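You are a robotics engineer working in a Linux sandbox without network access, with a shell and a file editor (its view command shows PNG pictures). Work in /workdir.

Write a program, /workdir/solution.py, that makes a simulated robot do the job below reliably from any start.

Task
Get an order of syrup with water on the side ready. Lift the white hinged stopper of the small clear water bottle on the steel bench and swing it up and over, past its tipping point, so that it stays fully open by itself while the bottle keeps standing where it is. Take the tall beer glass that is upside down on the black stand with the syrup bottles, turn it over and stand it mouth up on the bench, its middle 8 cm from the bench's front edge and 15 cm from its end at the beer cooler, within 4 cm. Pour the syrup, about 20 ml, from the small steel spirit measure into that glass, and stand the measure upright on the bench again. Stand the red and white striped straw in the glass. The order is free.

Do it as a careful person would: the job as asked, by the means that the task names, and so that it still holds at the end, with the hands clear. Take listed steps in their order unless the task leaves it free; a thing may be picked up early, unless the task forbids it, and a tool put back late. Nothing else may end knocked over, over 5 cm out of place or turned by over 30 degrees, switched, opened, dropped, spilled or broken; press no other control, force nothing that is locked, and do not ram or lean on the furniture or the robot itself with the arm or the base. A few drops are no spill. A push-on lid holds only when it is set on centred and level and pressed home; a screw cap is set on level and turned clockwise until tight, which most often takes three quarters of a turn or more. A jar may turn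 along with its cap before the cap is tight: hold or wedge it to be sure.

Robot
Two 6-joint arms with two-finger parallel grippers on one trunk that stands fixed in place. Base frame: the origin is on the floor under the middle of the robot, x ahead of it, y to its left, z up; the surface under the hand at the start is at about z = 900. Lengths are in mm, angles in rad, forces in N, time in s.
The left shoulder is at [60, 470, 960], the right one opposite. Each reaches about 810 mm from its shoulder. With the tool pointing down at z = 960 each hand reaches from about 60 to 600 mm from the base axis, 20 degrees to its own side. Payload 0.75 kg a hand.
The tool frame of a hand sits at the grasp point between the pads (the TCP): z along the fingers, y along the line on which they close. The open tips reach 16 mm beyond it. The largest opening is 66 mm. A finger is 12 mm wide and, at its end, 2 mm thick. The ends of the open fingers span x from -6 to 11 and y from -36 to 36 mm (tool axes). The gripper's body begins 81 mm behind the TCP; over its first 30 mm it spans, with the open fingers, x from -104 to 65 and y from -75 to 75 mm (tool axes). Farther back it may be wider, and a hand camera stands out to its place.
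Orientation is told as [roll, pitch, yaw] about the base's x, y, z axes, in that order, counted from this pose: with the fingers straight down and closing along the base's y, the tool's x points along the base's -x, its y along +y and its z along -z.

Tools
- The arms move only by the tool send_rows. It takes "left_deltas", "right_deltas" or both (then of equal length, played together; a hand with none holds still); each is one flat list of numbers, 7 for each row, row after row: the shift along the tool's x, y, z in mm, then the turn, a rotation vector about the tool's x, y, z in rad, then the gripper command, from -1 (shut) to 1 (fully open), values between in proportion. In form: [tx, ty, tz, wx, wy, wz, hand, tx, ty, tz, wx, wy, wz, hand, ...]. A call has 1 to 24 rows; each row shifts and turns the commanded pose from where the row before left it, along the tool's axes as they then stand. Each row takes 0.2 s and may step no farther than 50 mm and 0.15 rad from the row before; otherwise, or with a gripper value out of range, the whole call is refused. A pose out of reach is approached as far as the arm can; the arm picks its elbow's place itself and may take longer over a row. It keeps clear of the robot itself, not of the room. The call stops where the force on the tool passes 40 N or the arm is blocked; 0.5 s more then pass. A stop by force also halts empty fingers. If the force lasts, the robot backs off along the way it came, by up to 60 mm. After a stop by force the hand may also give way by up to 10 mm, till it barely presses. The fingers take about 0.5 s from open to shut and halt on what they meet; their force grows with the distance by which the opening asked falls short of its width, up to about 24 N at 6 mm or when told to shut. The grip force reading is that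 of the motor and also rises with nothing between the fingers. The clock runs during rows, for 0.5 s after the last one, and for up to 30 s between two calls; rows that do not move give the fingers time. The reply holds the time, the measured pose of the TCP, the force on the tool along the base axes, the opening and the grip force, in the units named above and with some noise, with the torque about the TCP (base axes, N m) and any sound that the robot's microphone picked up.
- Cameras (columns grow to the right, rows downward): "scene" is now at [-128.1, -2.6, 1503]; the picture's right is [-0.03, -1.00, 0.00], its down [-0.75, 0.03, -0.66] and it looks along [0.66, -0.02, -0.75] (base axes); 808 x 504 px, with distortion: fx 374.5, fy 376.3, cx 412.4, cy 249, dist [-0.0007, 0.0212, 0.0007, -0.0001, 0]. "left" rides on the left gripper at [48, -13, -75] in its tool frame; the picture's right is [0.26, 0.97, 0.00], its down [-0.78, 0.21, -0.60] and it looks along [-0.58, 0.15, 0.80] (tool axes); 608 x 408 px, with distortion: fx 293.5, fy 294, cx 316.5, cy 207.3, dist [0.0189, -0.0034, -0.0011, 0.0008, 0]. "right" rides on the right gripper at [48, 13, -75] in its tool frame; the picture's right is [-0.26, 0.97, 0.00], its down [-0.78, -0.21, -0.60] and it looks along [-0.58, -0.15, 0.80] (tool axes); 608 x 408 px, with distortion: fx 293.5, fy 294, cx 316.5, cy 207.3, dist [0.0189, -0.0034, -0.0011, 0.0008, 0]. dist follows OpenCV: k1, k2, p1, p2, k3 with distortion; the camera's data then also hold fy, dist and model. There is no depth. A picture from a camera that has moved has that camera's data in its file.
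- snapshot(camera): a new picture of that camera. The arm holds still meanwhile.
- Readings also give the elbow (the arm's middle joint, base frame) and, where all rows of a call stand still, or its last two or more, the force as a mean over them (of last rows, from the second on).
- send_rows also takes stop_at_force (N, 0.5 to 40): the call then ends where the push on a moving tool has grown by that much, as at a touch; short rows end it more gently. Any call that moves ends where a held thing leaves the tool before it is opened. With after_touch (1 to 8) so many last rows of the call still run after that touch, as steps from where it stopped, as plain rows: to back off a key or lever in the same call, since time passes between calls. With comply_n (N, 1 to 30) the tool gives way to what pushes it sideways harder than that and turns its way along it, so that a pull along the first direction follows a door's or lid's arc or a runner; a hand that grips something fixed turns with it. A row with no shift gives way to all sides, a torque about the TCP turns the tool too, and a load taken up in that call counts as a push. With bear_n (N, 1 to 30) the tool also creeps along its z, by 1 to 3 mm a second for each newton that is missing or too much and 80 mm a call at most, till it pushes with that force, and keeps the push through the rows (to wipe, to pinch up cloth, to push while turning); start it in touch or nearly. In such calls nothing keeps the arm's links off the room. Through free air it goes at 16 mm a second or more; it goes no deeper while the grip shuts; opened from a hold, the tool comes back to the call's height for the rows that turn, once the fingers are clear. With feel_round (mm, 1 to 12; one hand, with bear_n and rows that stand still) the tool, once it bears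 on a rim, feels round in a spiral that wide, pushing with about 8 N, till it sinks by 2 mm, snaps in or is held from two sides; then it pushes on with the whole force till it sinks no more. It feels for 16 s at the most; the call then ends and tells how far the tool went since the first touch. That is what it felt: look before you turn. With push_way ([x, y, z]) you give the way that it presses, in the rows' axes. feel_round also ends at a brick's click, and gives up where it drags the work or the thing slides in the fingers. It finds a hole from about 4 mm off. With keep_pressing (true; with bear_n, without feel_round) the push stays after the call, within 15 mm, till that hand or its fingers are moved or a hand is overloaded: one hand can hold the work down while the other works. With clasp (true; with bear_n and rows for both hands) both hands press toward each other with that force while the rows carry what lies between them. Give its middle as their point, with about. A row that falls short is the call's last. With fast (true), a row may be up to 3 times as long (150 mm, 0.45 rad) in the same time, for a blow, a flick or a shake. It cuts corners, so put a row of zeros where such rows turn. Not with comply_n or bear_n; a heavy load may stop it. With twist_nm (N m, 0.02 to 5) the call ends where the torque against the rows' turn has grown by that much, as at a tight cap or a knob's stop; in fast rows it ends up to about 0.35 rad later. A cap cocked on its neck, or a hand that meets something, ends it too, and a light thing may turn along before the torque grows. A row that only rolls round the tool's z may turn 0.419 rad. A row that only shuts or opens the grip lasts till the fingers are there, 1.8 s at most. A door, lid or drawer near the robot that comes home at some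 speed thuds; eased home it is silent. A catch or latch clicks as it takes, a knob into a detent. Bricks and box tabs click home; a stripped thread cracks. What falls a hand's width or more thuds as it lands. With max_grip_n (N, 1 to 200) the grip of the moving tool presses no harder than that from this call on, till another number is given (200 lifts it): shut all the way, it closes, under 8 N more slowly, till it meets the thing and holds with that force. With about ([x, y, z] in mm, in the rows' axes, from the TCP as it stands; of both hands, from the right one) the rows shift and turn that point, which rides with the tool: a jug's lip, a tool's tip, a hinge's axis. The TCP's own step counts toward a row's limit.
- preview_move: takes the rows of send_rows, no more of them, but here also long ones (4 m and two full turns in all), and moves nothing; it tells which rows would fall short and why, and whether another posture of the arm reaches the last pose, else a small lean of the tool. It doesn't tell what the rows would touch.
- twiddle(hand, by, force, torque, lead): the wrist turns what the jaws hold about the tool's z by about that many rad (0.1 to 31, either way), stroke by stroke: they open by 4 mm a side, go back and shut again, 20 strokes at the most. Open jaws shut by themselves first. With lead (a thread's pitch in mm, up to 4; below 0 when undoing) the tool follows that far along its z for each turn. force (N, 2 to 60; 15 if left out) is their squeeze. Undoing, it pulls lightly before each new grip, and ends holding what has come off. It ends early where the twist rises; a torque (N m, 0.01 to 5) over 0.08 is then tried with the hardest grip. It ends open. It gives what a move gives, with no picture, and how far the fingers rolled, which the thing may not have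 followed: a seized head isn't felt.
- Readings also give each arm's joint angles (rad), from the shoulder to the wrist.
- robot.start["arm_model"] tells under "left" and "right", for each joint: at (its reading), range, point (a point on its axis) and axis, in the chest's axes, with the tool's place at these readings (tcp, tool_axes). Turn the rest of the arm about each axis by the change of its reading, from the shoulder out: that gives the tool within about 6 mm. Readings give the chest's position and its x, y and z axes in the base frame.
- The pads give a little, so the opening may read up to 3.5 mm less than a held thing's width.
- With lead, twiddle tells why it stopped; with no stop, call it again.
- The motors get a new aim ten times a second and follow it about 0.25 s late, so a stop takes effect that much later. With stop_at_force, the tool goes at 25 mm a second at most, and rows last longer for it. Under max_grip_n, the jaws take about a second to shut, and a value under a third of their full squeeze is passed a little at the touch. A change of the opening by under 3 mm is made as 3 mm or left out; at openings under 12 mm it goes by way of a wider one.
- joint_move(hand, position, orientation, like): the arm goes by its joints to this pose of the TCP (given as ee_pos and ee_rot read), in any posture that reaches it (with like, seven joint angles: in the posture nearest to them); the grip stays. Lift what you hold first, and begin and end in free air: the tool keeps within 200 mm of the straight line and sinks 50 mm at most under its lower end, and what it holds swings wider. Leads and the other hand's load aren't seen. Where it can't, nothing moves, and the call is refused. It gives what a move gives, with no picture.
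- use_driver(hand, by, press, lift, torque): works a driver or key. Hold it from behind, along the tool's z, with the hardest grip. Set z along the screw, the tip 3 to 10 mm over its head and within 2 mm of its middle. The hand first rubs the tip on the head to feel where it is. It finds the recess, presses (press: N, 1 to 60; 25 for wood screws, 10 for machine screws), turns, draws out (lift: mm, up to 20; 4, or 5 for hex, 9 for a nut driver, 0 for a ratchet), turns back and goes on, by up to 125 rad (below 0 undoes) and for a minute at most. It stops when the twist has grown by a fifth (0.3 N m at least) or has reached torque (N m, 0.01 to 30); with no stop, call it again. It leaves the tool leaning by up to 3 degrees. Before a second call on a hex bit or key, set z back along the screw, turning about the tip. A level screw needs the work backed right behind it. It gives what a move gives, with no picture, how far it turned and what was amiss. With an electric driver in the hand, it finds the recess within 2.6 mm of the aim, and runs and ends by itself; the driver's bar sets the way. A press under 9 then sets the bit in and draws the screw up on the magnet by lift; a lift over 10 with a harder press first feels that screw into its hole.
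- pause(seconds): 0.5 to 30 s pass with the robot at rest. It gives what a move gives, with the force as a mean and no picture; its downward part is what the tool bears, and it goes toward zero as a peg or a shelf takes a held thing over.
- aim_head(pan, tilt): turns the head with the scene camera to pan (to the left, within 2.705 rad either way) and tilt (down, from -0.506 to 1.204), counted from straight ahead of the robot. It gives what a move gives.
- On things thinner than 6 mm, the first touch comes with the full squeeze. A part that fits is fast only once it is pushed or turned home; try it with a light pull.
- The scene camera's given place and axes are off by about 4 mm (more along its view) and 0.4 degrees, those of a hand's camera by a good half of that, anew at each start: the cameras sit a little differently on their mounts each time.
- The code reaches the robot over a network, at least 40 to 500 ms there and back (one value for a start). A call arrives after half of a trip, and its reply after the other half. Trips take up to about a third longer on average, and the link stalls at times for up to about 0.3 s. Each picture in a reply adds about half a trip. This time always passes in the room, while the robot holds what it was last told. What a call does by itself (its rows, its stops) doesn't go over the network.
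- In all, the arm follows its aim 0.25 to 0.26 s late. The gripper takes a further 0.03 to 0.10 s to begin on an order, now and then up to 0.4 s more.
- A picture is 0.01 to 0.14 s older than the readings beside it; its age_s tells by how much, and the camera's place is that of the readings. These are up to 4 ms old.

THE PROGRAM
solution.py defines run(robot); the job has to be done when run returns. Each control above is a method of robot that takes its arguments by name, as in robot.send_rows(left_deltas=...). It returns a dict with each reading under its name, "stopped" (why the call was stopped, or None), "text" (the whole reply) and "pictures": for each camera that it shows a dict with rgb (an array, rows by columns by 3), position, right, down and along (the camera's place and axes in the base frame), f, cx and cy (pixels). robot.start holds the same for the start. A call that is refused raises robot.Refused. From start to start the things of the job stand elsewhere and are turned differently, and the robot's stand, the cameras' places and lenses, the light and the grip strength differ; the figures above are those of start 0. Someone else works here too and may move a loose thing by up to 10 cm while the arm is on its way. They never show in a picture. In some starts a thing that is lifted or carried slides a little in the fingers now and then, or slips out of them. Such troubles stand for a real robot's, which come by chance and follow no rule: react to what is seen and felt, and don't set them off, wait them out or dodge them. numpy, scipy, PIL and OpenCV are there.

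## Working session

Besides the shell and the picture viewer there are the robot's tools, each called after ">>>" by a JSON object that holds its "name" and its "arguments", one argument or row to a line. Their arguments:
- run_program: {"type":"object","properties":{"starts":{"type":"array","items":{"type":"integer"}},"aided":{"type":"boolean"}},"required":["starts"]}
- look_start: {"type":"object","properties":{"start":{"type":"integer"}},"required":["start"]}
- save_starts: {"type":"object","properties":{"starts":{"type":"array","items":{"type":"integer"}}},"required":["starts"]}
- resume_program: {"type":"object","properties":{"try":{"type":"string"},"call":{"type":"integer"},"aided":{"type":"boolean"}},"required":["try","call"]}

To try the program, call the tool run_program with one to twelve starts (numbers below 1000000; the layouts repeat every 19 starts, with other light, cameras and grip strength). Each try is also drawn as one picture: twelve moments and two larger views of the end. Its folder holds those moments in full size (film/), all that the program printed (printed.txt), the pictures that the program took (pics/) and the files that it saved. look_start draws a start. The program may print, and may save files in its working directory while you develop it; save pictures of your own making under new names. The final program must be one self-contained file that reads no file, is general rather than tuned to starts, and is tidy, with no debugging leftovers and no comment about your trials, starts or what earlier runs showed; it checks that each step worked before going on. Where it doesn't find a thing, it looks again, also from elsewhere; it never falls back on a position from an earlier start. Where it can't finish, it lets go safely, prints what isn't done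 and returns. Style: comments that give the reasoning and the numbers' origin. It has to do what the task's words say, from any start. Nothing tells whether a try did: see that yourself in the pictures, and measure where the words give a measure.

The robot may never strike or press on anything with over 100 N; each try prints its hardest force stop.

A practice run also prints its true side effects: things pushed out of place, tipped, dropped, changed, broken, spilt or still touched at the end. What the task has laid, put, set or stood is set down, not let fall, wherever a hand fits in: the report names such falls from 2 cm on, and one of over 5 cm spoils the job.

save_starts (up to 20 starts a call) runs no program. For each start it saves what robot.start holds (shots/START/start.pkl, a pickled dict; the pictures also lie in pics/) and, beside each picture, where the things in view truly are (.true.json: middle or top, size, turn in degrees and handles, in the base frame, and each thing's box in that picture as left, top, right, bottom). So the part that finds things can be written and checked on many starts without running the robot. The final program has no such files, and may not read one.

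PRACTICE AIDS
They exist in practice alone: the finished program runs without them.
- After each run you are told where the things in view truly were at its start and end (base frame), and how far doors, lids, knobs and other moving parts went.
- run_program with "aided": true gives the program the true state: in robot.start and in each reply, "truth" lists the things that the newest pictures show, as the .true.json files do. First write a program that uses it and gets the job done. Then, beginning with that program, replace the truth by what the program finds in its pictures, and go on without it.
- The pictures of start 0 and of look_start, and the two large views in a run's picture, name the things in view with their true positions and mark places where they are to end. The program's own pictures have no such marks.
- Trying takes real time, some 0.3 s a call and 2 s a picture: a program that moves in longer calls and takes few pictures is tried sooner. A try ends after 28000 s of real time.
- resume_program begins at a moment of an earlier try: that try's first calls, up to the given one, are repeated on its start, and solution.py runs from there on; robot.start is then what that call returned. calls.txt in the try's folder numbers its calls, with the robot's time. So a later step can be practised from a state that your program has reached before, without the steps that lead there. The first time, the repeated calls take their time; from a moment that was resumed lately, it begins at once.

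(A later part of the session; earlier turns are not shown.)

View /workdir/runs/019_start0/film.png

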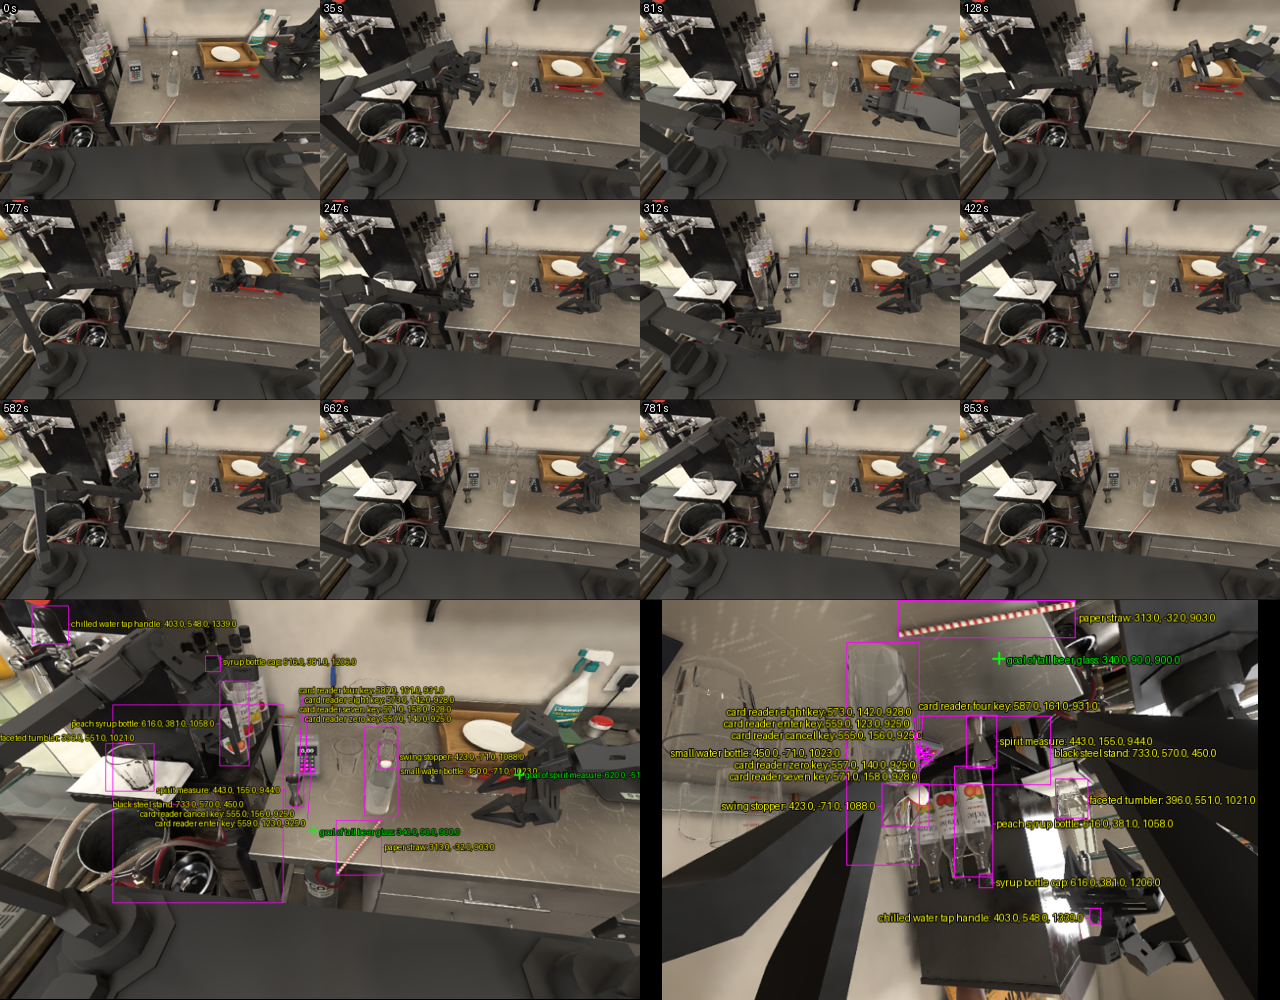

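```bash
cd /workdir/dev; wc -l parts/*; cat parts/a_base.py parts/b_arm.py
```

```text
  142 parts/a_base.py
  323 parts/b_arm.py
  165 parts/c_calib.py
   23 parts/d_find.py
  178 parts/d_round.py
   69 parts/d_stopper.py
   90 parts/d_straw.py
  120 parts/e_room.py
   30 parts/e_room_eyes.py
  266 parts/f_job.py
   67 parts/g_stopper.py
   70 parts/h_glass.py
  122 parts/i_syrup.py
  100 parts/j_straw.py
   70 parts/k_run.py
 1835 total
"""Gets an order of syrup with water on the side ready (lengths in mm, base frame)."""
import copy
import warnings
from collections import Counter
from contextlib import suppress

import cv2
import numpy as np
from scipy.ndimage import maximum_filter, uniform_filter1d
from scipy.optimize import least_squares, minimize
from scipy.spatial.distance import cdist
from scipy.spatial.transform import Rotation

TOP = 900.0                                # height of the bench and of the black stand
EX, EY, UP = np.eye(3)
FINGERS_DOWN = np.diag([-1.0, 1.0, -1.0])  # the tool's axes at roll = pitch = yaw = 0
FULL_GAP = 66.0


class Trouble(Exception):
    """A step can't go on as planned."""


def unit(v):
    return v / np.linalg.norm(v, axis=-1, keepdims=True)


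def cross(a, b):
    """Cross products along the last axis; several times faster than numpy's for short lists."""
    return a[..., [1, 2, 0]] * b[..., [2, 0, 1]] - a[..., [2, 0, 1]] * b[..., [1, 2, 0]]


def turn(vector):
    """Rotation matrix of a rotation vector."""
    return cv2.Rodrigues(np.array(vector, float))[0]


def turn_of(matrix):
    return Rotation.from_matrix(matrix).as_rotvec()


def squared(matrix):
    """The rotation nearest to a matrix of rounded axes."""
    u, _, vt = np.linalg.svd(matrix)
    return u @ vt


def heading(yaw):
    return np.array([np.cos(np.radians(yaw)), np.sin(np.radians(yaw)), 0.0])


def aim(yaw, down, roll=0.0):
    """Tool axes for fingers that point toward yaw and so far down (degrees).

    At roll 0 the jaws close level and the hand's camera is underneath; at 180 it is on top.
    """
    yaw, down, roll = np.radians([yaw, down - 90.0, roll])
    return turn(yaw * UP) @ turn(down * EY) @ FINGERS_DOWN @ turn(roll * UP)


def level(yaw, axis, lean=0.0):
    """Tool axes toward yaw that stand a held thing upright, or lean its foot forward by so many degrees."""
    return aim(yaw, np.degrees(np.arctan2(-axis[2], abs(axis[0]))) - lean, 180 * (axis[0] > 0))


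def yaw_of(way):
    return np.degrees(np.arctan2(way[1], way[0]))


def back(pose, distance):
    """A pose, which is the TCP's place and the tool's axes, drawn back along its fingers."""
    return pose[0] - distance * pose[1][:, 2], pose[1]


def raised(pose, height):
    return pose[0] + height * UP, pose[1]


def angle_between(a, b):
    return np.degrees(np.arccos(np.clip(unit(a) @ unit(b), -1.0, 1.0)))


class View:
    """A picture with its camera. The calibration keeps place and axes up to date."""

    def __init__(self, name, picture):
        self.name, self.rgb = name, np.asarray(picture["rgb"])
        self.told_place = np.array(picture["position"], float)
        self.told_axes = squared(np.array([picture[k] for k in ("right", "down", "along")], float).T)
        self.place, self.axes = self.told_place, self.told_axes
        self.focal = np.array([picture["f"], picture.get("fy", picture["f"])], float)
        self.centre = np.array([picture["cx"], picture["cy"]], float)
        self.dist = np.array(picture.get("dist", np.zeros(5)), float)
        # On a log scale, contrasts don't depend on the brightness of the light.
        self.grey = np.log(cv2.cvtColor(self.rgb, cv2.COLOR_RGB2GRAY).astype(np.float32) + 10)
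        self.free = np.ones(self.grey.shape, np.uint8)  # 0 where the robot hides the room
        self.free[:3] = self.free[-3:] = self.free[:, :3] = self.free[:, -3:] = 0
        self.joints, self.fields = None, {}

    def pixels(self, points):
        local = (np.asarray(points, float) - self.place) @ self.axes
        depth = np.maximum(local[..., 2], 1e-3)
        x, y = np.clip(local[..., 0] / depth, -2, 2), np.clip(local[..., 1] / depth, -2, 2)
        k1, k2, p1, p2, k3 = self.dist
        r = x * x + y * y
        gain = 1 + r * (k1 + r * (k2 + r * k3))
        return np.stack([x * gain + 2 * p1 * x * y + p2 * (r + 2 * x * x),
                         y * gain + 2 * p2 * x * y + p1 * (r + 2 * y * y)], -1) * self.focal + self.centre

    def rays(self, pixels):
        plain = (np.asarray(pixels, float) - self.centre) / self.focal
        xy = cv2.undistortPoints(plain.reshape(-1, 1, 2), np.eye(3), self.dist)[:, 0]
        return unit(np.c_[xy, np.ones(len(xy))]) @ self.axes.T

    def sample(self, image, points):
        """Values of an image of this view at a grid of points in the room."""
        uv = self.pixels(points).astype(np.float32)
        return cv2.remap(image, uv[..., 0], uv[..., 1], cv2.INTER_LINEAR)

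    def hide(self, points, margin=4):
        """Marks the outline of a convex part of the robot as hiding the room."""
        points = points[(points - self.place) @ self.axes[:, 2] > 3]
        if len(points) >= 3:
            hull = cv2.convexHull(np.rint(self.pixels(points)).astype(np.int32))
            cv2.fillConvexPoly(self.free, hull, 0)
            cv2.polylines(self.free, [hull], True, 0, 2 * margin + 1)


def at_height(place, rays, z):
    """Where rays from a place meet the level z."""
    return place + rays * ((z - place[..., 2]) / rays[..., 2])[..., None]


def level_grid(x0, x1, y0, y1, step, z=TOP):
    x, y = np.meshgrid(np.arange(x0, x1, step), np.arange(y0, y1, step), indexing="ij")
    return np.stack([x, y, np.full(x.shape, z)], -1)



def around(place, reach):
    """Places 3 mm apart on the level of this one."""
    return place + level_grid(-reach, reach + 1, -reach, reach + 1, 3.0, 0.0).reshape(-1, 3)

# --- The arm -------------------------------------------------------------------------------

REAL_JOINTS = [0, 1, 3, 4, 5, 6]  # the third of the seven readings is a dummy
# From commanded against read joint angles: friction makes a joint trail by PLAY on either side
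# of where gravity leaves it (SAG). Each is a fixed part and a part per metre of the hand's lever.
PLAY = np.array([[3.0, 2.0, 8.0, 3.0, 4.0, 4.0], [0, 37, 0, 0, 0, 0]]) / 1000
SAG = np.array([[0.0, -6.0, 6.0, 0.0, 0.0, 0.0], [0, 57, 0, 52, 27, 0]]) / 1000
# The hand's shape in tool axes, from the task's figures and from pictures of one hand taken by
# the other. A finger is a V frame, given as sections (z, x from, x to, inner y, outer y).
FINGER = [(16, -4, 10, 0, 3), (0, -10, 15, 1, 8), (-20, -19, 23, 2, 14),
          (-40, -27, 30, 3, 21), (-60, -30, 31, 3, 24)]
HAND_BLOCKS = [((-31, 31), (-75, 75), (-97, -66)),       # rail
               ((31, 65), (-28, 28), (-92, -64)),        # camera
               ((-110, -62), (-23, 23), (-138, -92)),    # bracket opposite the camera
               ((-62, 26), (-22, 22), (-138, -100))]     # motor


def block_points(block):
    """Points no more than 22 mm apart on the faces of a box."""
    sides = [np.linspace(a, b, int(np.ceil((b - a) / 22)) + 1) for a, b in block]
    points = np.stack(np.meshgrid(*sides), -1).reshape(-1, 3)
    return points[np.isin(points, np.ravel(block)).any(1)]


def finger_points(gap, side):
    return np.array([[x, side * (gap / 2 + y), z] for z, *s in FINGER for x in s[:2] for y in s[2:]], float)


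HAND_POINTS = np.vstack([block_points(block) for block in HAND_BLOCKS])
NO_LOAD = np.zeros((0, 4))


def levers(tcp, tool, points, axes):
    """The lever in metres about each joint of the hand's weight, which lies 100 behind the TCP."""
    return cross(tcp - 100 * tool[:, 2] - points, axes)[:, 2] / 1000


class Arm:
    """One arm. Its joints and poses are the true ones: the readings, corrected by errors.

    errors holds the six joints' offsets, the foot's shift (x, y, z) and lean (about x, y), and
    how far the second to fifth joint flex for each metre of the hand's lever.
    """

    def __init__(self, robot, side):
        self.robot, self.side = robot, side
        model, chest = robot.start["arm_model"][side], np.array(robot.start["chest position"])
        self.model_at, self.limits, points, axes = (
            np.array(model[key], float)[REAL_JOINTS] for key in ("at", "range", "point", "axis"))
        self.model_points, self.model_axes = points + chest, unit(axes)
        self.model_tcp, self.model_tool = model["tcp"] + chest, squared(np.array(model["tool_axes"]).T)
        view = View(side, robot.start["pictures"][side])
        self.mount_place = self.model_tool.T @ (view.place - self.model_tcp)
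        self.mount_axes = self.model_tool.T @ view.axes
        self.errors = np.zeros(15)
        self.way, self.bias = np.zeros(6), np.zeros((2, 6))  # each joint's last direction; see follow
        self.command, self.grip = self.model_at.copy(), 1.0
        self.thing = self.foot = self.axis = None  # what is held, with its foot and axis in tool axes
        self.load = NO_LOAD  # balls (centre in tool axes, radius) that outline it
        self.trail = []      # the joints passed since it was taken
        self.read(robot.start)
        self.ideal = copy.copy(self)  # the arm as its controller takes it to be

    def read(self, reply):
        self.reading = np.array(reply[self.side + "_joint angles"], float)[REAL_JOINTS]
        self.gap = reply[self.side + "_finger_gap"]

    def _check_grip(self):
        if self.thing and self.gap < self.thing.gaps[0]:
            name, self.thing, self.load = self.thing.name, None, NO_LOAD
            raise Trouble(f"the {name} has slipped out of the fingers")

    @property
    def offset(self):
        return self.errors[:6]

    @property
    def joints(self):
        return self.reading + self.offset

    def chain(self, joints, errors=None):
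        """The TCP, the tool's axes, and each joint's point and axis."""
        rotation, shift, points, axes = np.eye(3), np.zeros(3), np.empty((6, 3)), np.empty((6, 3))
        for i, angle in enumerate(joints - self.model_at):
            points[i], axes[i] = rotation @ self.model_points[i] + shift, rotation @ self.model_axes[i]
            rotation = rotation @ turn(self.model_axes[i] * angle)
            shift = points[i] - rotation @ self.model_points[i]
        errors = self.errors if errors is None else errors
        tcp, tool = rotation @ self.model_tcp + shift, rotation @ self.model_tool
        spins = axes * (np.r_[0, errors[11:], 0] * levers(tcp, tool, points, axes))[:, None]
        spins[0] = errors[9], errors[10], 0
        return tcp + errors[6:9] + cross(spins, tcp - points).sum(0), turn(spins.sum(0)) @ tool, points, axes

    def pose(self, joints=None):
        return self.chain(self.joints if joints is None else joints)[:2]

    def solve(self, place, tool, near):
        """The joints for a pose, in the posture of near; None if it is out of reach."""
        joints = np.array(near, float)
        for _ in range(30):
            tcp, now, points, axes = self.chain(joints)
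            error = np.r_[(place - tcp) / 300, turn_of(tool @ now.T)]  # 300 mm count as 1 rad
            if np.abs(error).max() < 1e-4:
                return joints
            jacobian = np.r_[cross(axes, tcp - points).T / 300, axes.T]
            step = jacobian.T @ np.linalg.solve(jacobian @ jacobian.T + 1e-5 * np.eye(6), error)
            joints += step * min(1.0, 0.6 / np.abs(step).max())
        return None

    def within_limits(self, joints, margin=0.04):
        motor = joints - self.offset
        return bool(np.all((motor > self.limits[:, 0] + margin) & (motor < self.limits[:, 1] - margin)))

    def postures(self, place, tool):
        """The joints for a pose with the elbow up, for either bend of the wrist."""
        wrist = place - 200 * tool[:, 2] - self.model_points[1]  # the wrist is 200 behind the TCP
        if np.linalg.norm(wrist) > 595:  # upper arm 306 and forearm 300, not quite straight
            return []
        waist = np.arctan2(wrist[1], wrist[0]) * self.model_axes[0, 2]
        joints = self.solve(place, tool, [waist, 0.0, 1.6, 0.5, 0.8, 0.0])
        if joints is None or joints[2] < 0.1:
            return []
        both = [(j + np.pi) % (2 * np.pi) - np.pi
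                for j in (joints, joints * [1, 1, 1, 1, -1, 1] + [0, 0, 0, np.pi, 0, np.pi])]
        both = [self.solve(place, tool, j) for j in both]
        return [j for j in both if j is not None and self.within_limits(j)]

    def track(self, poses, near):
        """The joints along poses; None where one is out of reach or the wrist would flip."""
        path = []
        for place, tool in poses:
            joints = self.solve(place, tool, near)
            if joints is None or not self.within_limits(joints) or abs(joints[4]) < 0.12 \
                    or joints[4] * near[4] < 0 or joints[2] < 0.35:
                return None
            path.append(joints)
            near = joints
        return path

    def balls(self, joints, gap, load=None, fingers=True):
        """Points with radii that outline the arm, its hand and its load."""
        tcp, tool, points, _ = self.chain(joints)
        hand = np.vstack([HAND_POINTS] + [finger_points(gap, side) for side in (-1, 1) if fingers])
        local = np.vstack([np.c_[hand, np.zeros(len(hand))], [[0, 0, -150, 36], [0, 0, -190, 40]],
                           self.load if load is None else load])
        shoulder, elbow, wrist = points[1], points[2], points[4]
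        share = np.linspace(0, 1, 9)[:, None]
        links = np.vstack([np.c_[wrist + (elbow - wrist) * share, [40] * 4 + [30] * 5],
                           np.c_[elbow + (shoulder - elbow) * share[:6], [38] * 6]])
        return np.vstack([np.c_[tcp + local[:, :3] @ tool.T, local[:, 3]], links])

    def hull(self):
        """A few large balls that cover the arm as it stands."""
        tcp, tool = self.pose()
        hand = np.array([(0, 0, -15, 30 + self.gap / 4), (0, -45, -78, 46), (0, 45, -78, 46), (45, 0, -78, 34),
                         (-85, 0, -115, 40), (-20, 0, -120, 48)])
        return np.vstack([np.c_[tcp + hand[:, :3] @ tool.T, hand[:, 3]], self.balls(self.joints, 0)[-15:]])

    def _rows(self, commands):
        """Rows that lead the command through these motor angles, cut to the length allowed."""
        rows, (place, tool) = [], self.ideal.pose(self.command)
        for command in commands:
            goal, goal_tool = self.ideal.pose(command)
            spin = turn_of(tool.T @ goal_tool)
            count = int(max(np.linalg.norm(goal - place) / 48, np.linalg.norm(spin) / 0.145)) + 1
            shift = (goal - place) / count
            for _ in range(count):
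                rows.append([*(tool.T @ shift), *(spin / count), self.grip])
                tool = tool @ turn(spin / count)
            place, tool, self.command = goal, goal_tool, command
        return np.array(rows)

    def _command_for(self, joints):
        """The motor angles to ask for, so that the arm comes to rest at these joints."""
        factors = np.array([np.ones(6), levers(*self.chain(joints))])
        sag, play = (SAG * factors).sum(0), (PLAY * np.abs(factors)).sum(0)
        bias = (self.bias[0] * (1 - self.way) + self.bias[1] * (1 + self.way)) / 2
        return joints - self.offset - sag - bias + play * self.way

    def _send(self, rows, **options):
        for first in range(0, len(rows), 24):
            reply = self.robot.send_rows(
                **{self.side + "_deltas": rows[first:first + 24].ravel().tolist()}, **options)
            self.read(reply)
            if reply["stopped"] or self.thing and self.gap < self.thing.gaps[0]:
                self.command = self.reading
                self.jump(self.joints)
                raise Trouble(f"the {self.side} arm was stopped: {reply['stopped']}")

    def jump(self, joints):
        """A move by the joints. Rows are relative; this also tells where the command now stands."""
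        self.way = np.zeros(6)
        command = self._command_for(joints)
        place, tool = self.ideal.pose(command)
        with warnings.catch_warnings():
            warnings.simplefilter("ignore")  # a level hand has no unique angles; any will do
            angles = Rotation.from_matrix(tool @ FINGERS_DOWN).as_euler("xyz")
        reply = self.robot.joint_move(hand=self.side, position=place.tolist(), orientation=angles.tolist(),
                                      like=np.insert(command, 2, 0.0).tolist())
        self.read(reply)
        self.command = command
        self.trail.append(joints)
        self._check_grip()
        if reply["stopped"] or np.abs(self.joints - joints).max() > 0.5:
            self.command = self.reading
            raise Trouble(f"the {self.side} arm didn't reach its posture: {reply['stopped']}")

    def follow(self, path, learn=1.0):
        """Plays joint vectors, one a row, with friction and sag fed forward.

        What a joint still lacks at the end is learnt as a bias for its direction, and half of
        it for the other. Nothing must be learnt where the hand may bear on something.
        """
        commands, before, start = [], self.joints, self.reading
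        for joints in path:
            self.way = np.clip(self.way + (joints - before) / 0.002, -1, 1)
            commands.append(self._command_for(joints))
            before = joints
        self._send(self._rows(commands))
        self.trail += path[5:-1:6] + path[-1:]
        lack = np.clip(self.joints - path[-1], -0.03, 0.03)
        lack *= learn * ((np.abs(self.reading - start) > 0.004) | (np.abs(lack) > 0.0025))
        self.bias += lack * (0.75 + 0.25 * np.array([-self.way, self.way]))

    def line(self, place, tool=None, speed=100.0, spin=0.5, learn=1.0):
        """Goes straight to a pose, easing in and out; speeds are peaks, per second."""
        start = self.pose()
        self.sweep(eased(start, (place, start[1] if tool is None else tool), speed, spin), learn)

    def sweep(self, poses, learn=1.0):
        """Passes through poses that lie 0.2 s apart."""
        path = self.track(poses, self.joints)
        if path is None:
            raise Trouble(f"the {self.side} arm has no way to {np.round(poses[-1][0])}")
        self.follow(path, learn)

    def go(self, place, tool=None, speed=100.0, spin=0.5, within=1.5):
        """A straight move, then small ones until the hand is within so many mm."""
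        tool = self.pose()[1] if tool is None else tool
        for _ in range(5):
            self.line(place, tool, speed, spin)
            tcp, now = self.pose()
            if np.linalg.norm(tcp - place) < within and np.linalg.norm(turn_of(now.T @ tool)) < 0.01 * within:
                return
            speed, spin = min(speed, 30.0), min(spin, 0.2)

    def touch_down(self, place, tool, beyond):
        """Lowers the hand to where it should bear on the bench, and on until it stays behind."""
        self.go(place + 14 * UP, tool, 50)
        self.line(place + 7 * UP, tool, 20)  # learns how the joints trail on the way down
        for depth in np.arange(0.0, beyond + 4, 4):
            self.line(place - depth * UP, tool, 15, learn=0)
            lag = self.pose()[0][2] - place[2] + depth
            print('   touch', depth, round(lag, 2), self.pose()[0] - place, self.robot.last[self.side + '_force'])  #D
            if lag > 3.5:  # in free air it is under 2
                self.line(place + (lag - depth - 1) * UP, tool, 15, learn=0)
                return
        raise Trouble(f"the {self.side} hand felt no bench under it")

    def swing(self, goal):
        """Goes straight in joint space."""
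        start = self.joints
        count = int(np.max(np.abs(goal - start) / [0.07, 0.07, 0.09, 0.12, 0.1, 0.14]) * 1.5) + 2
        path = [start + (goal - start) * share for share in ease(count)]
        if min(abs(joints[4]) for joints in [start] + path) > 0.25:
            return self.follow(path, 0.4)  # at speed, much of what is lacking is chance
        # With the wrist nearly straight, tool poses don't tell the posture: go by the joints,
        # in short legs so that the way stays the one that was checked.
        legs = int(np.max(np.abs(goal - start) / [0.6, 0.6, 0.6, 1.3, 0.9, 1.8])) + 1
        for leg in range(1, legs + 1):
            joints = start + (goal - start) * leg / legs
            if abs(joints[4]) < 0.12:
                joints[4] = np.copysign(0.12, goal[4])
            self.jump(joints)

    def set_gap(self, gap, force=200.0, wait=1):
        """Opens or shuts the fingers; returns the opening that they came to."""
        self.grip = float(np.clip(2 * gap / FULL_GAP - 1, -1, 1))
        self._send(np.array([[0.0] * 6 + [self.grip]] * wait), max_grip_n=force)
        return self.gap

    def hold(self, thing, foot, axis):
        """Notes how a thing lies in the hand, from its foot and axis in the room.

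        The flat pads centre it between them and turn it into their plane.
        """
        tcp, tool = self.pose()
        self.thing, self.foot, self.axis = thing, tool.T @ (foot - tcp) * [1, 0, 1], unit(tool.T @ axis * [1, 0, 1])
        self.load = thing.load(self.foot, self.axis)

    def held(self):
        """The held thing's foot and axis in the room."""
        tcp, tool = self.pose()
        return tcp + tool @ self.foot, tool @ self.axis

    def take(self, thing, foot, axis, force=200.0):
        if not thing.gaps[0] <= self.set_gap(0, force, 5) <= thing.gaps[1]:
            raise Trouble(f"the fingers shut to {self.gap} mm, so not on the {thing.name}")
        self.hold(thing, foot, axis)
        self.trail = [self.joints]

    def release(self, gap=FULL_GAP):
        self.thing, self.load = None, NO_LOAD
        self.set_gap(gap, wait=4)


def ease(count):
    share = np.arange(1, count + 1) / count
    return share * share * (3 - 2 * share)


def between(start, goal, shares):
    spin = turn_of(goal[1] @ start[1].T)
    return [(start[0] + (goal[0] - start[0]) * share, turn(spin * share) @ start[1]) for share in shares]


def eased(start, goal, speed, spin):
    """Poses 0.2 s apart from start to goal. The easing peaks at 1.5 times the mean speed."""
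    seconds = 1.5 * max(np.linalg.norm(goal[0] - start[0]) / speed,
                        np.linalg.norm(turn_of(goal[1] @ start[1].T)) / spin)
    return between(start, goal, ease(max(2, int(np.ceil(seconds / 0.2)))))
```

```bash
cd /workdir/dev; cat parts/f_job.py parts/h_glass.py parts/k_run.py
```

```text
# --- The job -------------------------------------------------------------------------------

# Poses for calibrating, as (place from the bench's corner, yaw, down, roll): they all show the
# bare front of the bench, and between them every joint swings by a radian or so.
SURVEY = {
    "left": [((-80, -20, 210), -70, 40, -75), ((130, -30, 260), -100, 40, -105), ((100, -110, 200), -100, 40, -15),
             ((0, -150, 220), -50, 75, 60), ((-10, -120, 230), -20, 80, 0), ((-70, -180, 230), -40, 20, 165)],
    "right": [((20, -730, 170), 40, 30, -135), ((130, -560, 260), 100, 20, 105), ((60, -520, 200), 30, 85, 0),
              ((-20, -460, 220), -20, 50, 0), ((-60, -420, 170), 40, 40, -75)],
}
# Where an idle hand waits: clear of the work, with its camera overlooking it.
LOOKOUT = {"left": ((60, -10, 280), -70, 68, 0), "right": ((-5, -460, 245), 68, 48, 0)}
# Further places to look down on while something doesn't show.
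SEARCH = [("left", (130, -130, 60)), ("right", (110, -400, 40)), ("left", (220, -220, 60))]
BOTTLE = ("bottle", "neck", "stopper")
# Scores from which a match counts as a sighting: between what the things score and their look-alikes.
SIGHTED = {"stopper": 0.42, "measure": 0.3, "glass": 0.27, "straw": 0.5}
MOVED = 14.0  # a thing that is this far from where it was expected has been moved; less is corrected


def pick_best(options, need, what):
    """Of options that begin with their merit, the best without it."""
    merit, *rest = max(options, key=lambda option: option[0], default=(-np.inf,))
    print('   plan', what, 'merit %.1f' % merit)  #D
    if merit < need:
        raise Trouble(f"there is no clear way to {what}")
    return rest


class Job:
    """The arms, the cameras and the room, and what is known of the things."""

    def __init__(self, robot):
        self.robot = robot
        self.arms = {side: Arm(robot, side) for side in ("left", "right")}
        self.left, self.right = self.arms["left"], self.arms["right"]
        self.eyes = Eyes(robot, self.arms)
        self.corner = self.room = None
        self.hinge, self.swing, self.opening = None, None, 0.0  # the stopper; its opening is in degrees
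        self.measure = self.glass = self.straw = None  # the feet of the first two; the straw's middle and direction
        self.glass_taken = self.glass_up = self.poured = self.syrup_in = self.straw_in = False
        self.unseen = set(SIGHTED)

    def survey(self):
        """Finds the bench, and calibrates the arms and the cameras on it."""
        for pan, tilt in ((0.1, 0.8), (0.0, 0.9), (0.2, 0.7)):
            self.robot.aim_head(pan=pan, tilt=tilt)
            views = self.look("scene")
            self.corner = find_corner(views[0])
            if self.corner is not None:
                break
        else:
            raise Trouble("the bench's corner doesn't show")
        self.map_room(views, 15)  # a margin for what isn't calibrated yet
        self.eyes.calibration = calibration = Calibration(self.arms, views[0], self.corner)
        for side, arm in self.arms.items():
            arm.jump(arm.joints)
            for shift in ((0, 0, 0), (-20, -25, -15)):
                for place, *angles in SURVEY[side]:
                    postures = [j for j in arm.postures(self.corner + place + shift, aim(*angles)) if j[4] > 0.3]
                    if postures and self.room.clearance(arm, postures[:1], FULL_GAP) > 10:
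                        self.room.travel(arm, postures[0])
                        views += self.look(side)
                        calibration.add(views[-1])
                if calibration.count(side) >= 4:
                    break
            else:
                raise Trouble(f"the {side} hand's pictures don't match the bench")
        corner = find_corner(views[0])
        self.corner = self.corner if corner is None else corner
        self.map_room([calibration.correct(view) for view in views], 0)

    def map_room(self, views, margin):
        self.room = Room(self.corner, self.arms)
        self.hinge, score = find_hinge(views, self.bench_places(HINGE_HEIGHT))
        self.swing = find_swing(views, self.hinge)
        self.measure = MEASURE.find(views, self.bench_places())[0]
        self.glass = GLASS.find(views[:1], self.stand_places(), -UP)[0]
        print('map', self.corner, self.hinge, round(score, 2), self.swing, self.measure, self.glass)  #D
        self.mark(margin)

    def mark(self, margin=0):
        """Enters the loose things in the room. The bottle's sizes are measured in pictures."""
        self.room.put("bottle", self.hinge, 35 + margin, 165)
        self.room.put("neck", self.hinge, 24 + margin, 266)
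        dome = self.hinge + DOME * swung(self.swing, self.opening) @ UP
        self.room.put("stopper", dome, 20, dome[2] - TOP + 20, dome[2] - TOP - 20)
        self.room.put("measure", self.measure, 21 + margin, MEASURE.height)
        self.room.put("glass", self.glass, *((45, 215) if self.straw_in else (30 + margin, GLASS.height)))

    def bench_places(self, height=0.0):
        return self.corner + level_grid(10, 380, -650, -10, 3.0, height).reshape(-1, 3)

    def stand_places(self):
        return self.corner + level_grid(235, 400, 85, 230, 3.0, GLASS.height).reshape(-1, 3)

    def glass_places(self):
        """Where the glass can stand: not in the bottle, which looks like it, nor among the tumblers."""
        places = self.bench_places()
        return places[(places[:, 0] < self.corner[0] + 260) & (np.linalg.norm((places - self.hinge)[:, :2], axis=1) > 55)]

    def off_straw(self, place):
        """How far a place on the bench is from the straw that lies there."""
        if self.straw is None:
            return np.inf
        middle, way = self.straw
        return np.linalg.norm(middle + np.clip((place - middle) @ way, -STRAW.height / 2, STRAW.height / 2) * way - place)

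    def look(self, *cameras):
        return [self.eyes.take(name) for name in cameras]

    def reach(self, arm, place, tool):
        merit, path = self.room.rate(arm, [(place, tool)], arm.gap)
        if merit < 3:
            raise Trouble(f"the {arm.side} arm can't get to {np.round(place)}")
        if np.abs(path[0] - arm.joints).max() > 0.05:
            self.room.travel(arm, path[0])

    def point_camera(self, arm, target, distance, yaws, tilts):
        """Brings a hand's camera to look at a place. Tilts are pairs of down and roll."""
        options = []
        for rank, yaw in enumerate(yaws):
            for down, roll in tilts:
                tool = aim(yaw, down, roll)
                # The picture is clear of the fingers 18 degrees off their direction.
                place = target - tool @ (arm.mount_place + distance * unit(np.array([-0.33, 0.0, 1.0])))
                merit, path = self.room.rate(arm, [(place, tool)], arm.gap)
                if path:
                    options.append((merit - 2 * rank - np.abs(path[0] - arm.joints).max(), path[0]))
        self.room.travel(arm, *pick_best(options, 5, f"look at {np.round(target)}"))

    def park(self):
        for arm in (self.left, self.right, self.left):  # one may be in the other's way at first
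            with suppress(Trouble):
                place, *angles = LOOKOUT[arm.side]
                self.reach(arm, self.corner + place, aim(*angles))

    def inspect(self):
        """Finds out how everything stands, with the hands clear of it."""
        self.park()
        views = self.look("scene", "left", "right")
        self.locate(views)
        for side, place in SEARCH:
            if self.unseen:
                arm, target = self.arms[side], self.corner + place
                with suppress(Trouble):
                    self.point_camera(arm, target, 260, yaw_of(target - arm.model_points[1]) + np.array([0, 25, -25]),
                                      [(75, 0), (40, 180)])
                    views += self.look(side)
                    self.locate(views)
                self.park()

    def locate(self, views):
        """Finds the things in these pictures. One that doesn't show keeps its place as an obstacle."""
        self.unseen = set()

        def sighted(name, score):
            print('   see', name, round(score, 2))  #D
            if score < SIGHTED[name]:
                self.unseen.add(name)
            return name not in self.unseen

        opening, hinge, score = find_stopper(views, self.bench_places(HINGE_HEIGHT), self.hinge, self.swing, self.opening)
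        if sighted("stopper", score):
            if opening == 0 and np.linalg.norm(hinge - self.hinge) > MOVED:
                self.swing = find_swing(views, hinge)
            self.opening, self.hinge = opening, hinge
        foot, score = MEASURE.find(views, self.bench_places())
        if sighted("measure", score):
            self.measure = foot
        if self.glass_taken:
            foot, score = GLASS.find(views, self.glass_places())
            self.glass_up = sighted("glass", score)
            self.glass = foot if self.glass_up else self.glass
        self.syrup_in = self.glass_up and syrup_shade(views[0], self.glass) > 0.4
        self.straw_in = self.glass_up and find_standing_straw(views, self.glass)[2] >= SIGHTED["straw"]
        middle, way, score = find_lying_straw(views, self.corner)
        self.straw = (middle, way) if not self.straw_in and sighted("straw", score) else None
        print('   state', self.opening, self.hinge, self.swing, self.measure, self.glass, self.glass_up, self.straw, self.straw_in, self.syrup_in, self.unseen)  #D
        if self.glass_up: print('   shade %.2f standing straw %.2f' % (syrup_shade(views[0], self.glass), find_standing_straw(views, self.glass)[2]))  #D
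        self.mark()

    def check_bottle(self, views):
        hinge, score = find_hinge(views, around(self.hinge, 120), swung(self.swing, self.opening) @ UP)
        print('   hinge', hinge - self.hinge, round(score, 2))  #D
        if score < SIGHTED["stopper"] or np.linalg.norm(hinge - self.hinge) > MOVED:
            raise Trouble("the bottle isn't where it was")
        self.hinge = hinge

    def check_glass(self, views):
        """A hand hides part of the glass now, so another place has to fit clearly better to count."""
        foot, score = GLASS.find(views, self.glass_places())
        print('   check glass', foot - self.glass, round(score, 2), round(GLASS.find(views, around(self.glass, 3))[1], 2))  #D
        if np.linalg.norm(foot - self.glass) > 8 and score > GLASS.find(views, around(self.glass, 3))[1] + 0.04:
            raise Trouble("the glass isn't where it was")

    def regard(self, arm):
        """Sees how the held thing lies in the fingers; tells whether it has slid since the last time."""
        view, = self.look(arm.side)
        foot, axis = arm.foot, arm.axis
        arm.hold(arm.thing, *arm.thing.in_hand(view, *arm.held(), arm.pose()[1]))
        return np.linalg.norm(arm.foot - foot) > 4 or angle_between(arm.axis, axis) > 4


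def pick_up(job, arm, thing, foot, axis, tool):
    """Takes a standing thing from where the hand waits before it, and lifts it a little."""
    arm.set_gap(thing.opening)
    arm.go(*back(thing.grasp(foot, axis, tool), 55), speed=50)
    seen = thing.spot(job.look(arm.side)[0], foot, axis)
    if np.linalg.norm(seen - foot) > MOVED:
        raise Trouble(f"the {thing.name} isn't where it was")
    grasp = thing.grasp(seen, axis, tool)
    arm.line(*back(grasp, 25), 35)
    arm.go(*grasp, speed=25, within=2.5)
    arm.take(thing, seen, axis)
    print('   took', thing.name, arm.gap, tool.T @ (arm.pose()[0] - grasp[0]))  #D
    arm.line(*raised(arm.pose(), 25), 40)


def standing_pose(arm, place, yaw):
    tool = level(yaw, arm.axis)
    return place - tool @ arm.foot, tool


def plan_standing(job, arm, places, yaws):
    """A place for the held thing, the earlier the better, the hand's yaw there and its way to above it."""
    room, now, options = job.room, arm.pose(), []
    for rank, place in enumerate(places):
        if max((option[0] for option in options), default=0) >= 14:
            break
        for yaw in yaws:
            pose = standing_pose(arm, place, yaw)
            for height in (30, 180):  # between the other things, or over the glass
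                over = raised(pose, height)
                way = [now, raised(now, max(0.0, over[0][2] - now[0][2])), over, raised(pose, 30)]
                merit, path = room.rate(arm, way + [pose], arm.gap, ("bench",), arm.joints)
                if merit > 0 and room.gaps(arm, path[-1:], FULL_GAP, load=NO_LOAD)["bench"] > 4:
                    leaving = room.rate(arm, [pose, back(pose, 90)], FULL_GAP, ("bench",), path[-1], load=NO_LOAD)[0]
                    cost = rank / 2 + height / 90 + angle_between(now[1][:, 1], pose[1][:, 1]) / 30
                    options.append((min(merit, leaving) - cost, place, yaw, way[1:]))
    return pick_best(options, -2, f"stand the {arm.thing.name} on the bench")


def put_down(job, arm, places, yaws):
    """Stands the held thing on the bench and draws the hand back; returns where it stands."""
    job.regard(arm)
    for _ in range(5):
        place, yaw, way = plan_standing(job, arm, places, yaws)
        print('   stand at', place - job.corner, yaw)  #D
        for pose in way:
            if np.linalg.norm(pose[0] - arm.pose()[0]) > 8:
                arm.line(*pose, 80)
        if job.regard(arm):
            continue
        arm.touch_down(*standing_pose(arm, place, yaw), 20)
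        slid = job.regard(arm)
        foot, axis = arm.held()
        print('   down', slid, foot - place, angle_between(axis, UP))  #D
        if angle_between(axis, UP) < 8 and foot[2] < TOP + 6:  # it would topple from 20 degrees on
            arm.release()
            arm.line(*back(arm.pose(), 90), 60)
            return np.r_[foot[:2], TOP]
        arm.line(*raised(arm.pose(), 30), 40)
    raise Trouble(f"the {arm.thing.name} keeps sliding in the fingers")


# --- The glass -----------------------------------------------------------------------------

GLASS_GOAL = np.array([80.0, -150.0, 0.0])  # from the bench's corner
FLIP = np.array([-10.0, -30.0, 205.0])      # where there is room to turn it over, above the measure's height


def take_from_stand(job):
    """Takes the glass with the camera underneath, so that this is on top once the glass is turned."""
    arm, room = job.left, job.room
    for yaw, down in ((50, 35), (35, 50), (65, 25)):
        tool = aim(yaw, down)
        with suppress(Trouble):
            job.reach(arm, job.corner + [278, 161, 120] - 110 * tool[:, 2], tool)  # the free part of the stand
        foot, score = GLASS.find(job.look("left"), job.stand_places(), -UP)
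        print('   first look', foot - job.glass, round(score, 2))  #D
        if score >= SIGHTED["glass"]:
            break
    else:
        raise Trouble("the glass doesn't show on the stand")
    job.glass = foot
    job.mark()
    options = []
    for yaw in range(10, 66, 5):
        grasp = GLASS.grasp(foot, -UP, aim(yaw, -4))  # 4 degrees up suit the wrist once it is turned
        merit, path = room.rate(arm, [back(grasp, 90), grasp, raised(grasp, 25), raised(back(grasp, 110), 25)],
                                GLASS.opening, ("glass",))
        options.append((merit, grasp[1], path))
    tool, path = pick_best(options, -2, "take the glass")
    print('   glass yaw', yaw_of(tool[:, 2]))  #D
    room.travel(arm, path[0])
    job.glass_taken = True
    pick_up(job, arm, GLASS, foot, -UP, tool)
    arm.line(*back(arm.pose(), 110), 80)
    # The wrist keeps its bend on the way out; the half turn is then a roll in free air.
    path = room.rate(arm, [(job.corner + FLIP, aim(10, 0))], arm.gap, near=arm.joints)[1]
    if path:
        room.travel(arm, path[0])
    job.reach(arm, job.corner + FLIP, aim(10, 0, 180))


def take_from_bench(job):
    arm, options = job.left, []
    for yaw in range(-75, 31, 15):
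        grasp = GLASS.grasp(job.glass, UP, aim(yaw, 4, 180))
        merit, path = job.room.rate(arm, [back(grasp, 90), grasp, raised(grasp, 30)], GLASS.opening, ("glass",))
        options.append((merit - abs(yaw) / 30, grasp[1], path))
    tool, path = pick_best(options, 0, "take the glass")
    job.room.travel(arm, path[0])
    pick_up(job, arm, GLASS, job.glass, UP, tool)


def put_glass(job, places):
    job.glass = put_down(job, job.left, places, range(-60, 31, 15))
    job.glass_up = True
    job.mark()


def stand_glass(job):
    if not job.poured and "measure" not in job.unseen:
        make_room(job)
    if job.glass_up:
        take_from_bench(job)
    else:
        take_from_stand(job)
    # If the straw or the measure is in the way, part of the 4 cm that are allowed is used.
    places = [job.corner + GLASS_GOAL + reach * heading(yaw)
              for reach in (0, 15, 28) for yaw in (range(0, 360, 45) if reach else [0])]
    put_glass(job, sorted(places, key=lambda place: -min(job.off_straw(place), 32)))


# --- The whole order -----------------------------------------------------------------------

TRIES = 5


def let_go(job, arm):
    """Puts back what the hand holds, and draws the hand out from among the things."""
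    if arm.thing is MEASURE:  # it may have slid, and would then topple if put back blindly
        with suppress(Trouble):
            put_measure(job, [job.measure] + measure_places(job))
    if arm.thing:
        taken = arm.pose(arm.trail[0])
        for joints in arm.trail[:0:-1]:
            if np.linalg.norm(arm.pose(joints)[0] - taken[0]) > 15:
                arm.swing(joints)
        arm.touch_down(*taken, 20)
    if arm.gap > 1.5:  # shut fingers may lie against the stopper, and are opened only once they are out
        arm.release(min(arm.gap + 30, FULL_GAP))
    if job.room.clearance(arm, [arm.joints], arm.gap) < 25:
        with suppress(Trouble):
            arm.line(*back(arm.pose(), 70), 50)
    arm.release()


def to_do(job):
    """What isn't so yet, each with the step that can bring it about as things stand, if there is one."""
    stopper, measure, straw = (name not in job.unseen for name in ("stopper", "measure", "straw"))
    # 32 of the 40 allowed leave 8 for errors in the corner and the glass; 112 degrees likewise.
    placed = job.glass_up and np.linalg.norm(job.glass - job.corner - GLASS_GOAL) < 32
    goals = [("the bottle's stopper is fully open", stopper and job.opening >= 112, stopper and open_stopper),
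             ("the glass stands mouth up in its place", placed, stand_glass),
             ("the syrup is in the glass", job.poured and job.syrup_in,
              job.glass_up and measure and not job.straw_in and pour_syrup),
             ("the measure stands upright on the bench", measure, None),
             ("the straw stands in the glass", job.straw_in, job.glass_up and straw and stand_straw)]
    return [(goal, step) for goal, met, step in goals if not met]


def run(robot):
    """Looks, does the first thing that is still to be done, and looks again.

    So each step is checked before the next, and what someone has moved meanwhile is put right.
    """
    robot = _Log(robot)  #D
    job = Job(robot)
    tries = Counter()
    try:
        job.survey()
        while True:
            robot.tag = 'inspect'  #D
            job.inspect()
            _save(job)  #D
            steps = [step for _, step in to_do(job) if step and tries[step] < TRIES]
            if not steps:
                break
            tries[steps[0]] += 1
            robot.tag = steps[0].__name__; print('STEP', robot.tag, robot.last['time_s'])  #D
            try:
                steps[0](job)
            except (Trouble, robot.Refused) as trouble:
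                print(f"Breaking off {steps[0].__name__}: {trouble}.")
                for arm in job.arms.values():
                    let_go(job, arm)
            job.mark()
    except (Trouble, robot.Refused) as trouble:
        print(f"Giving up: {trouble}.")
    missing = [goal for goal, _ in to_do(job)]
    print("Not done: " + "; ".join(missing) + "." if missing else "The order is ready.")
```

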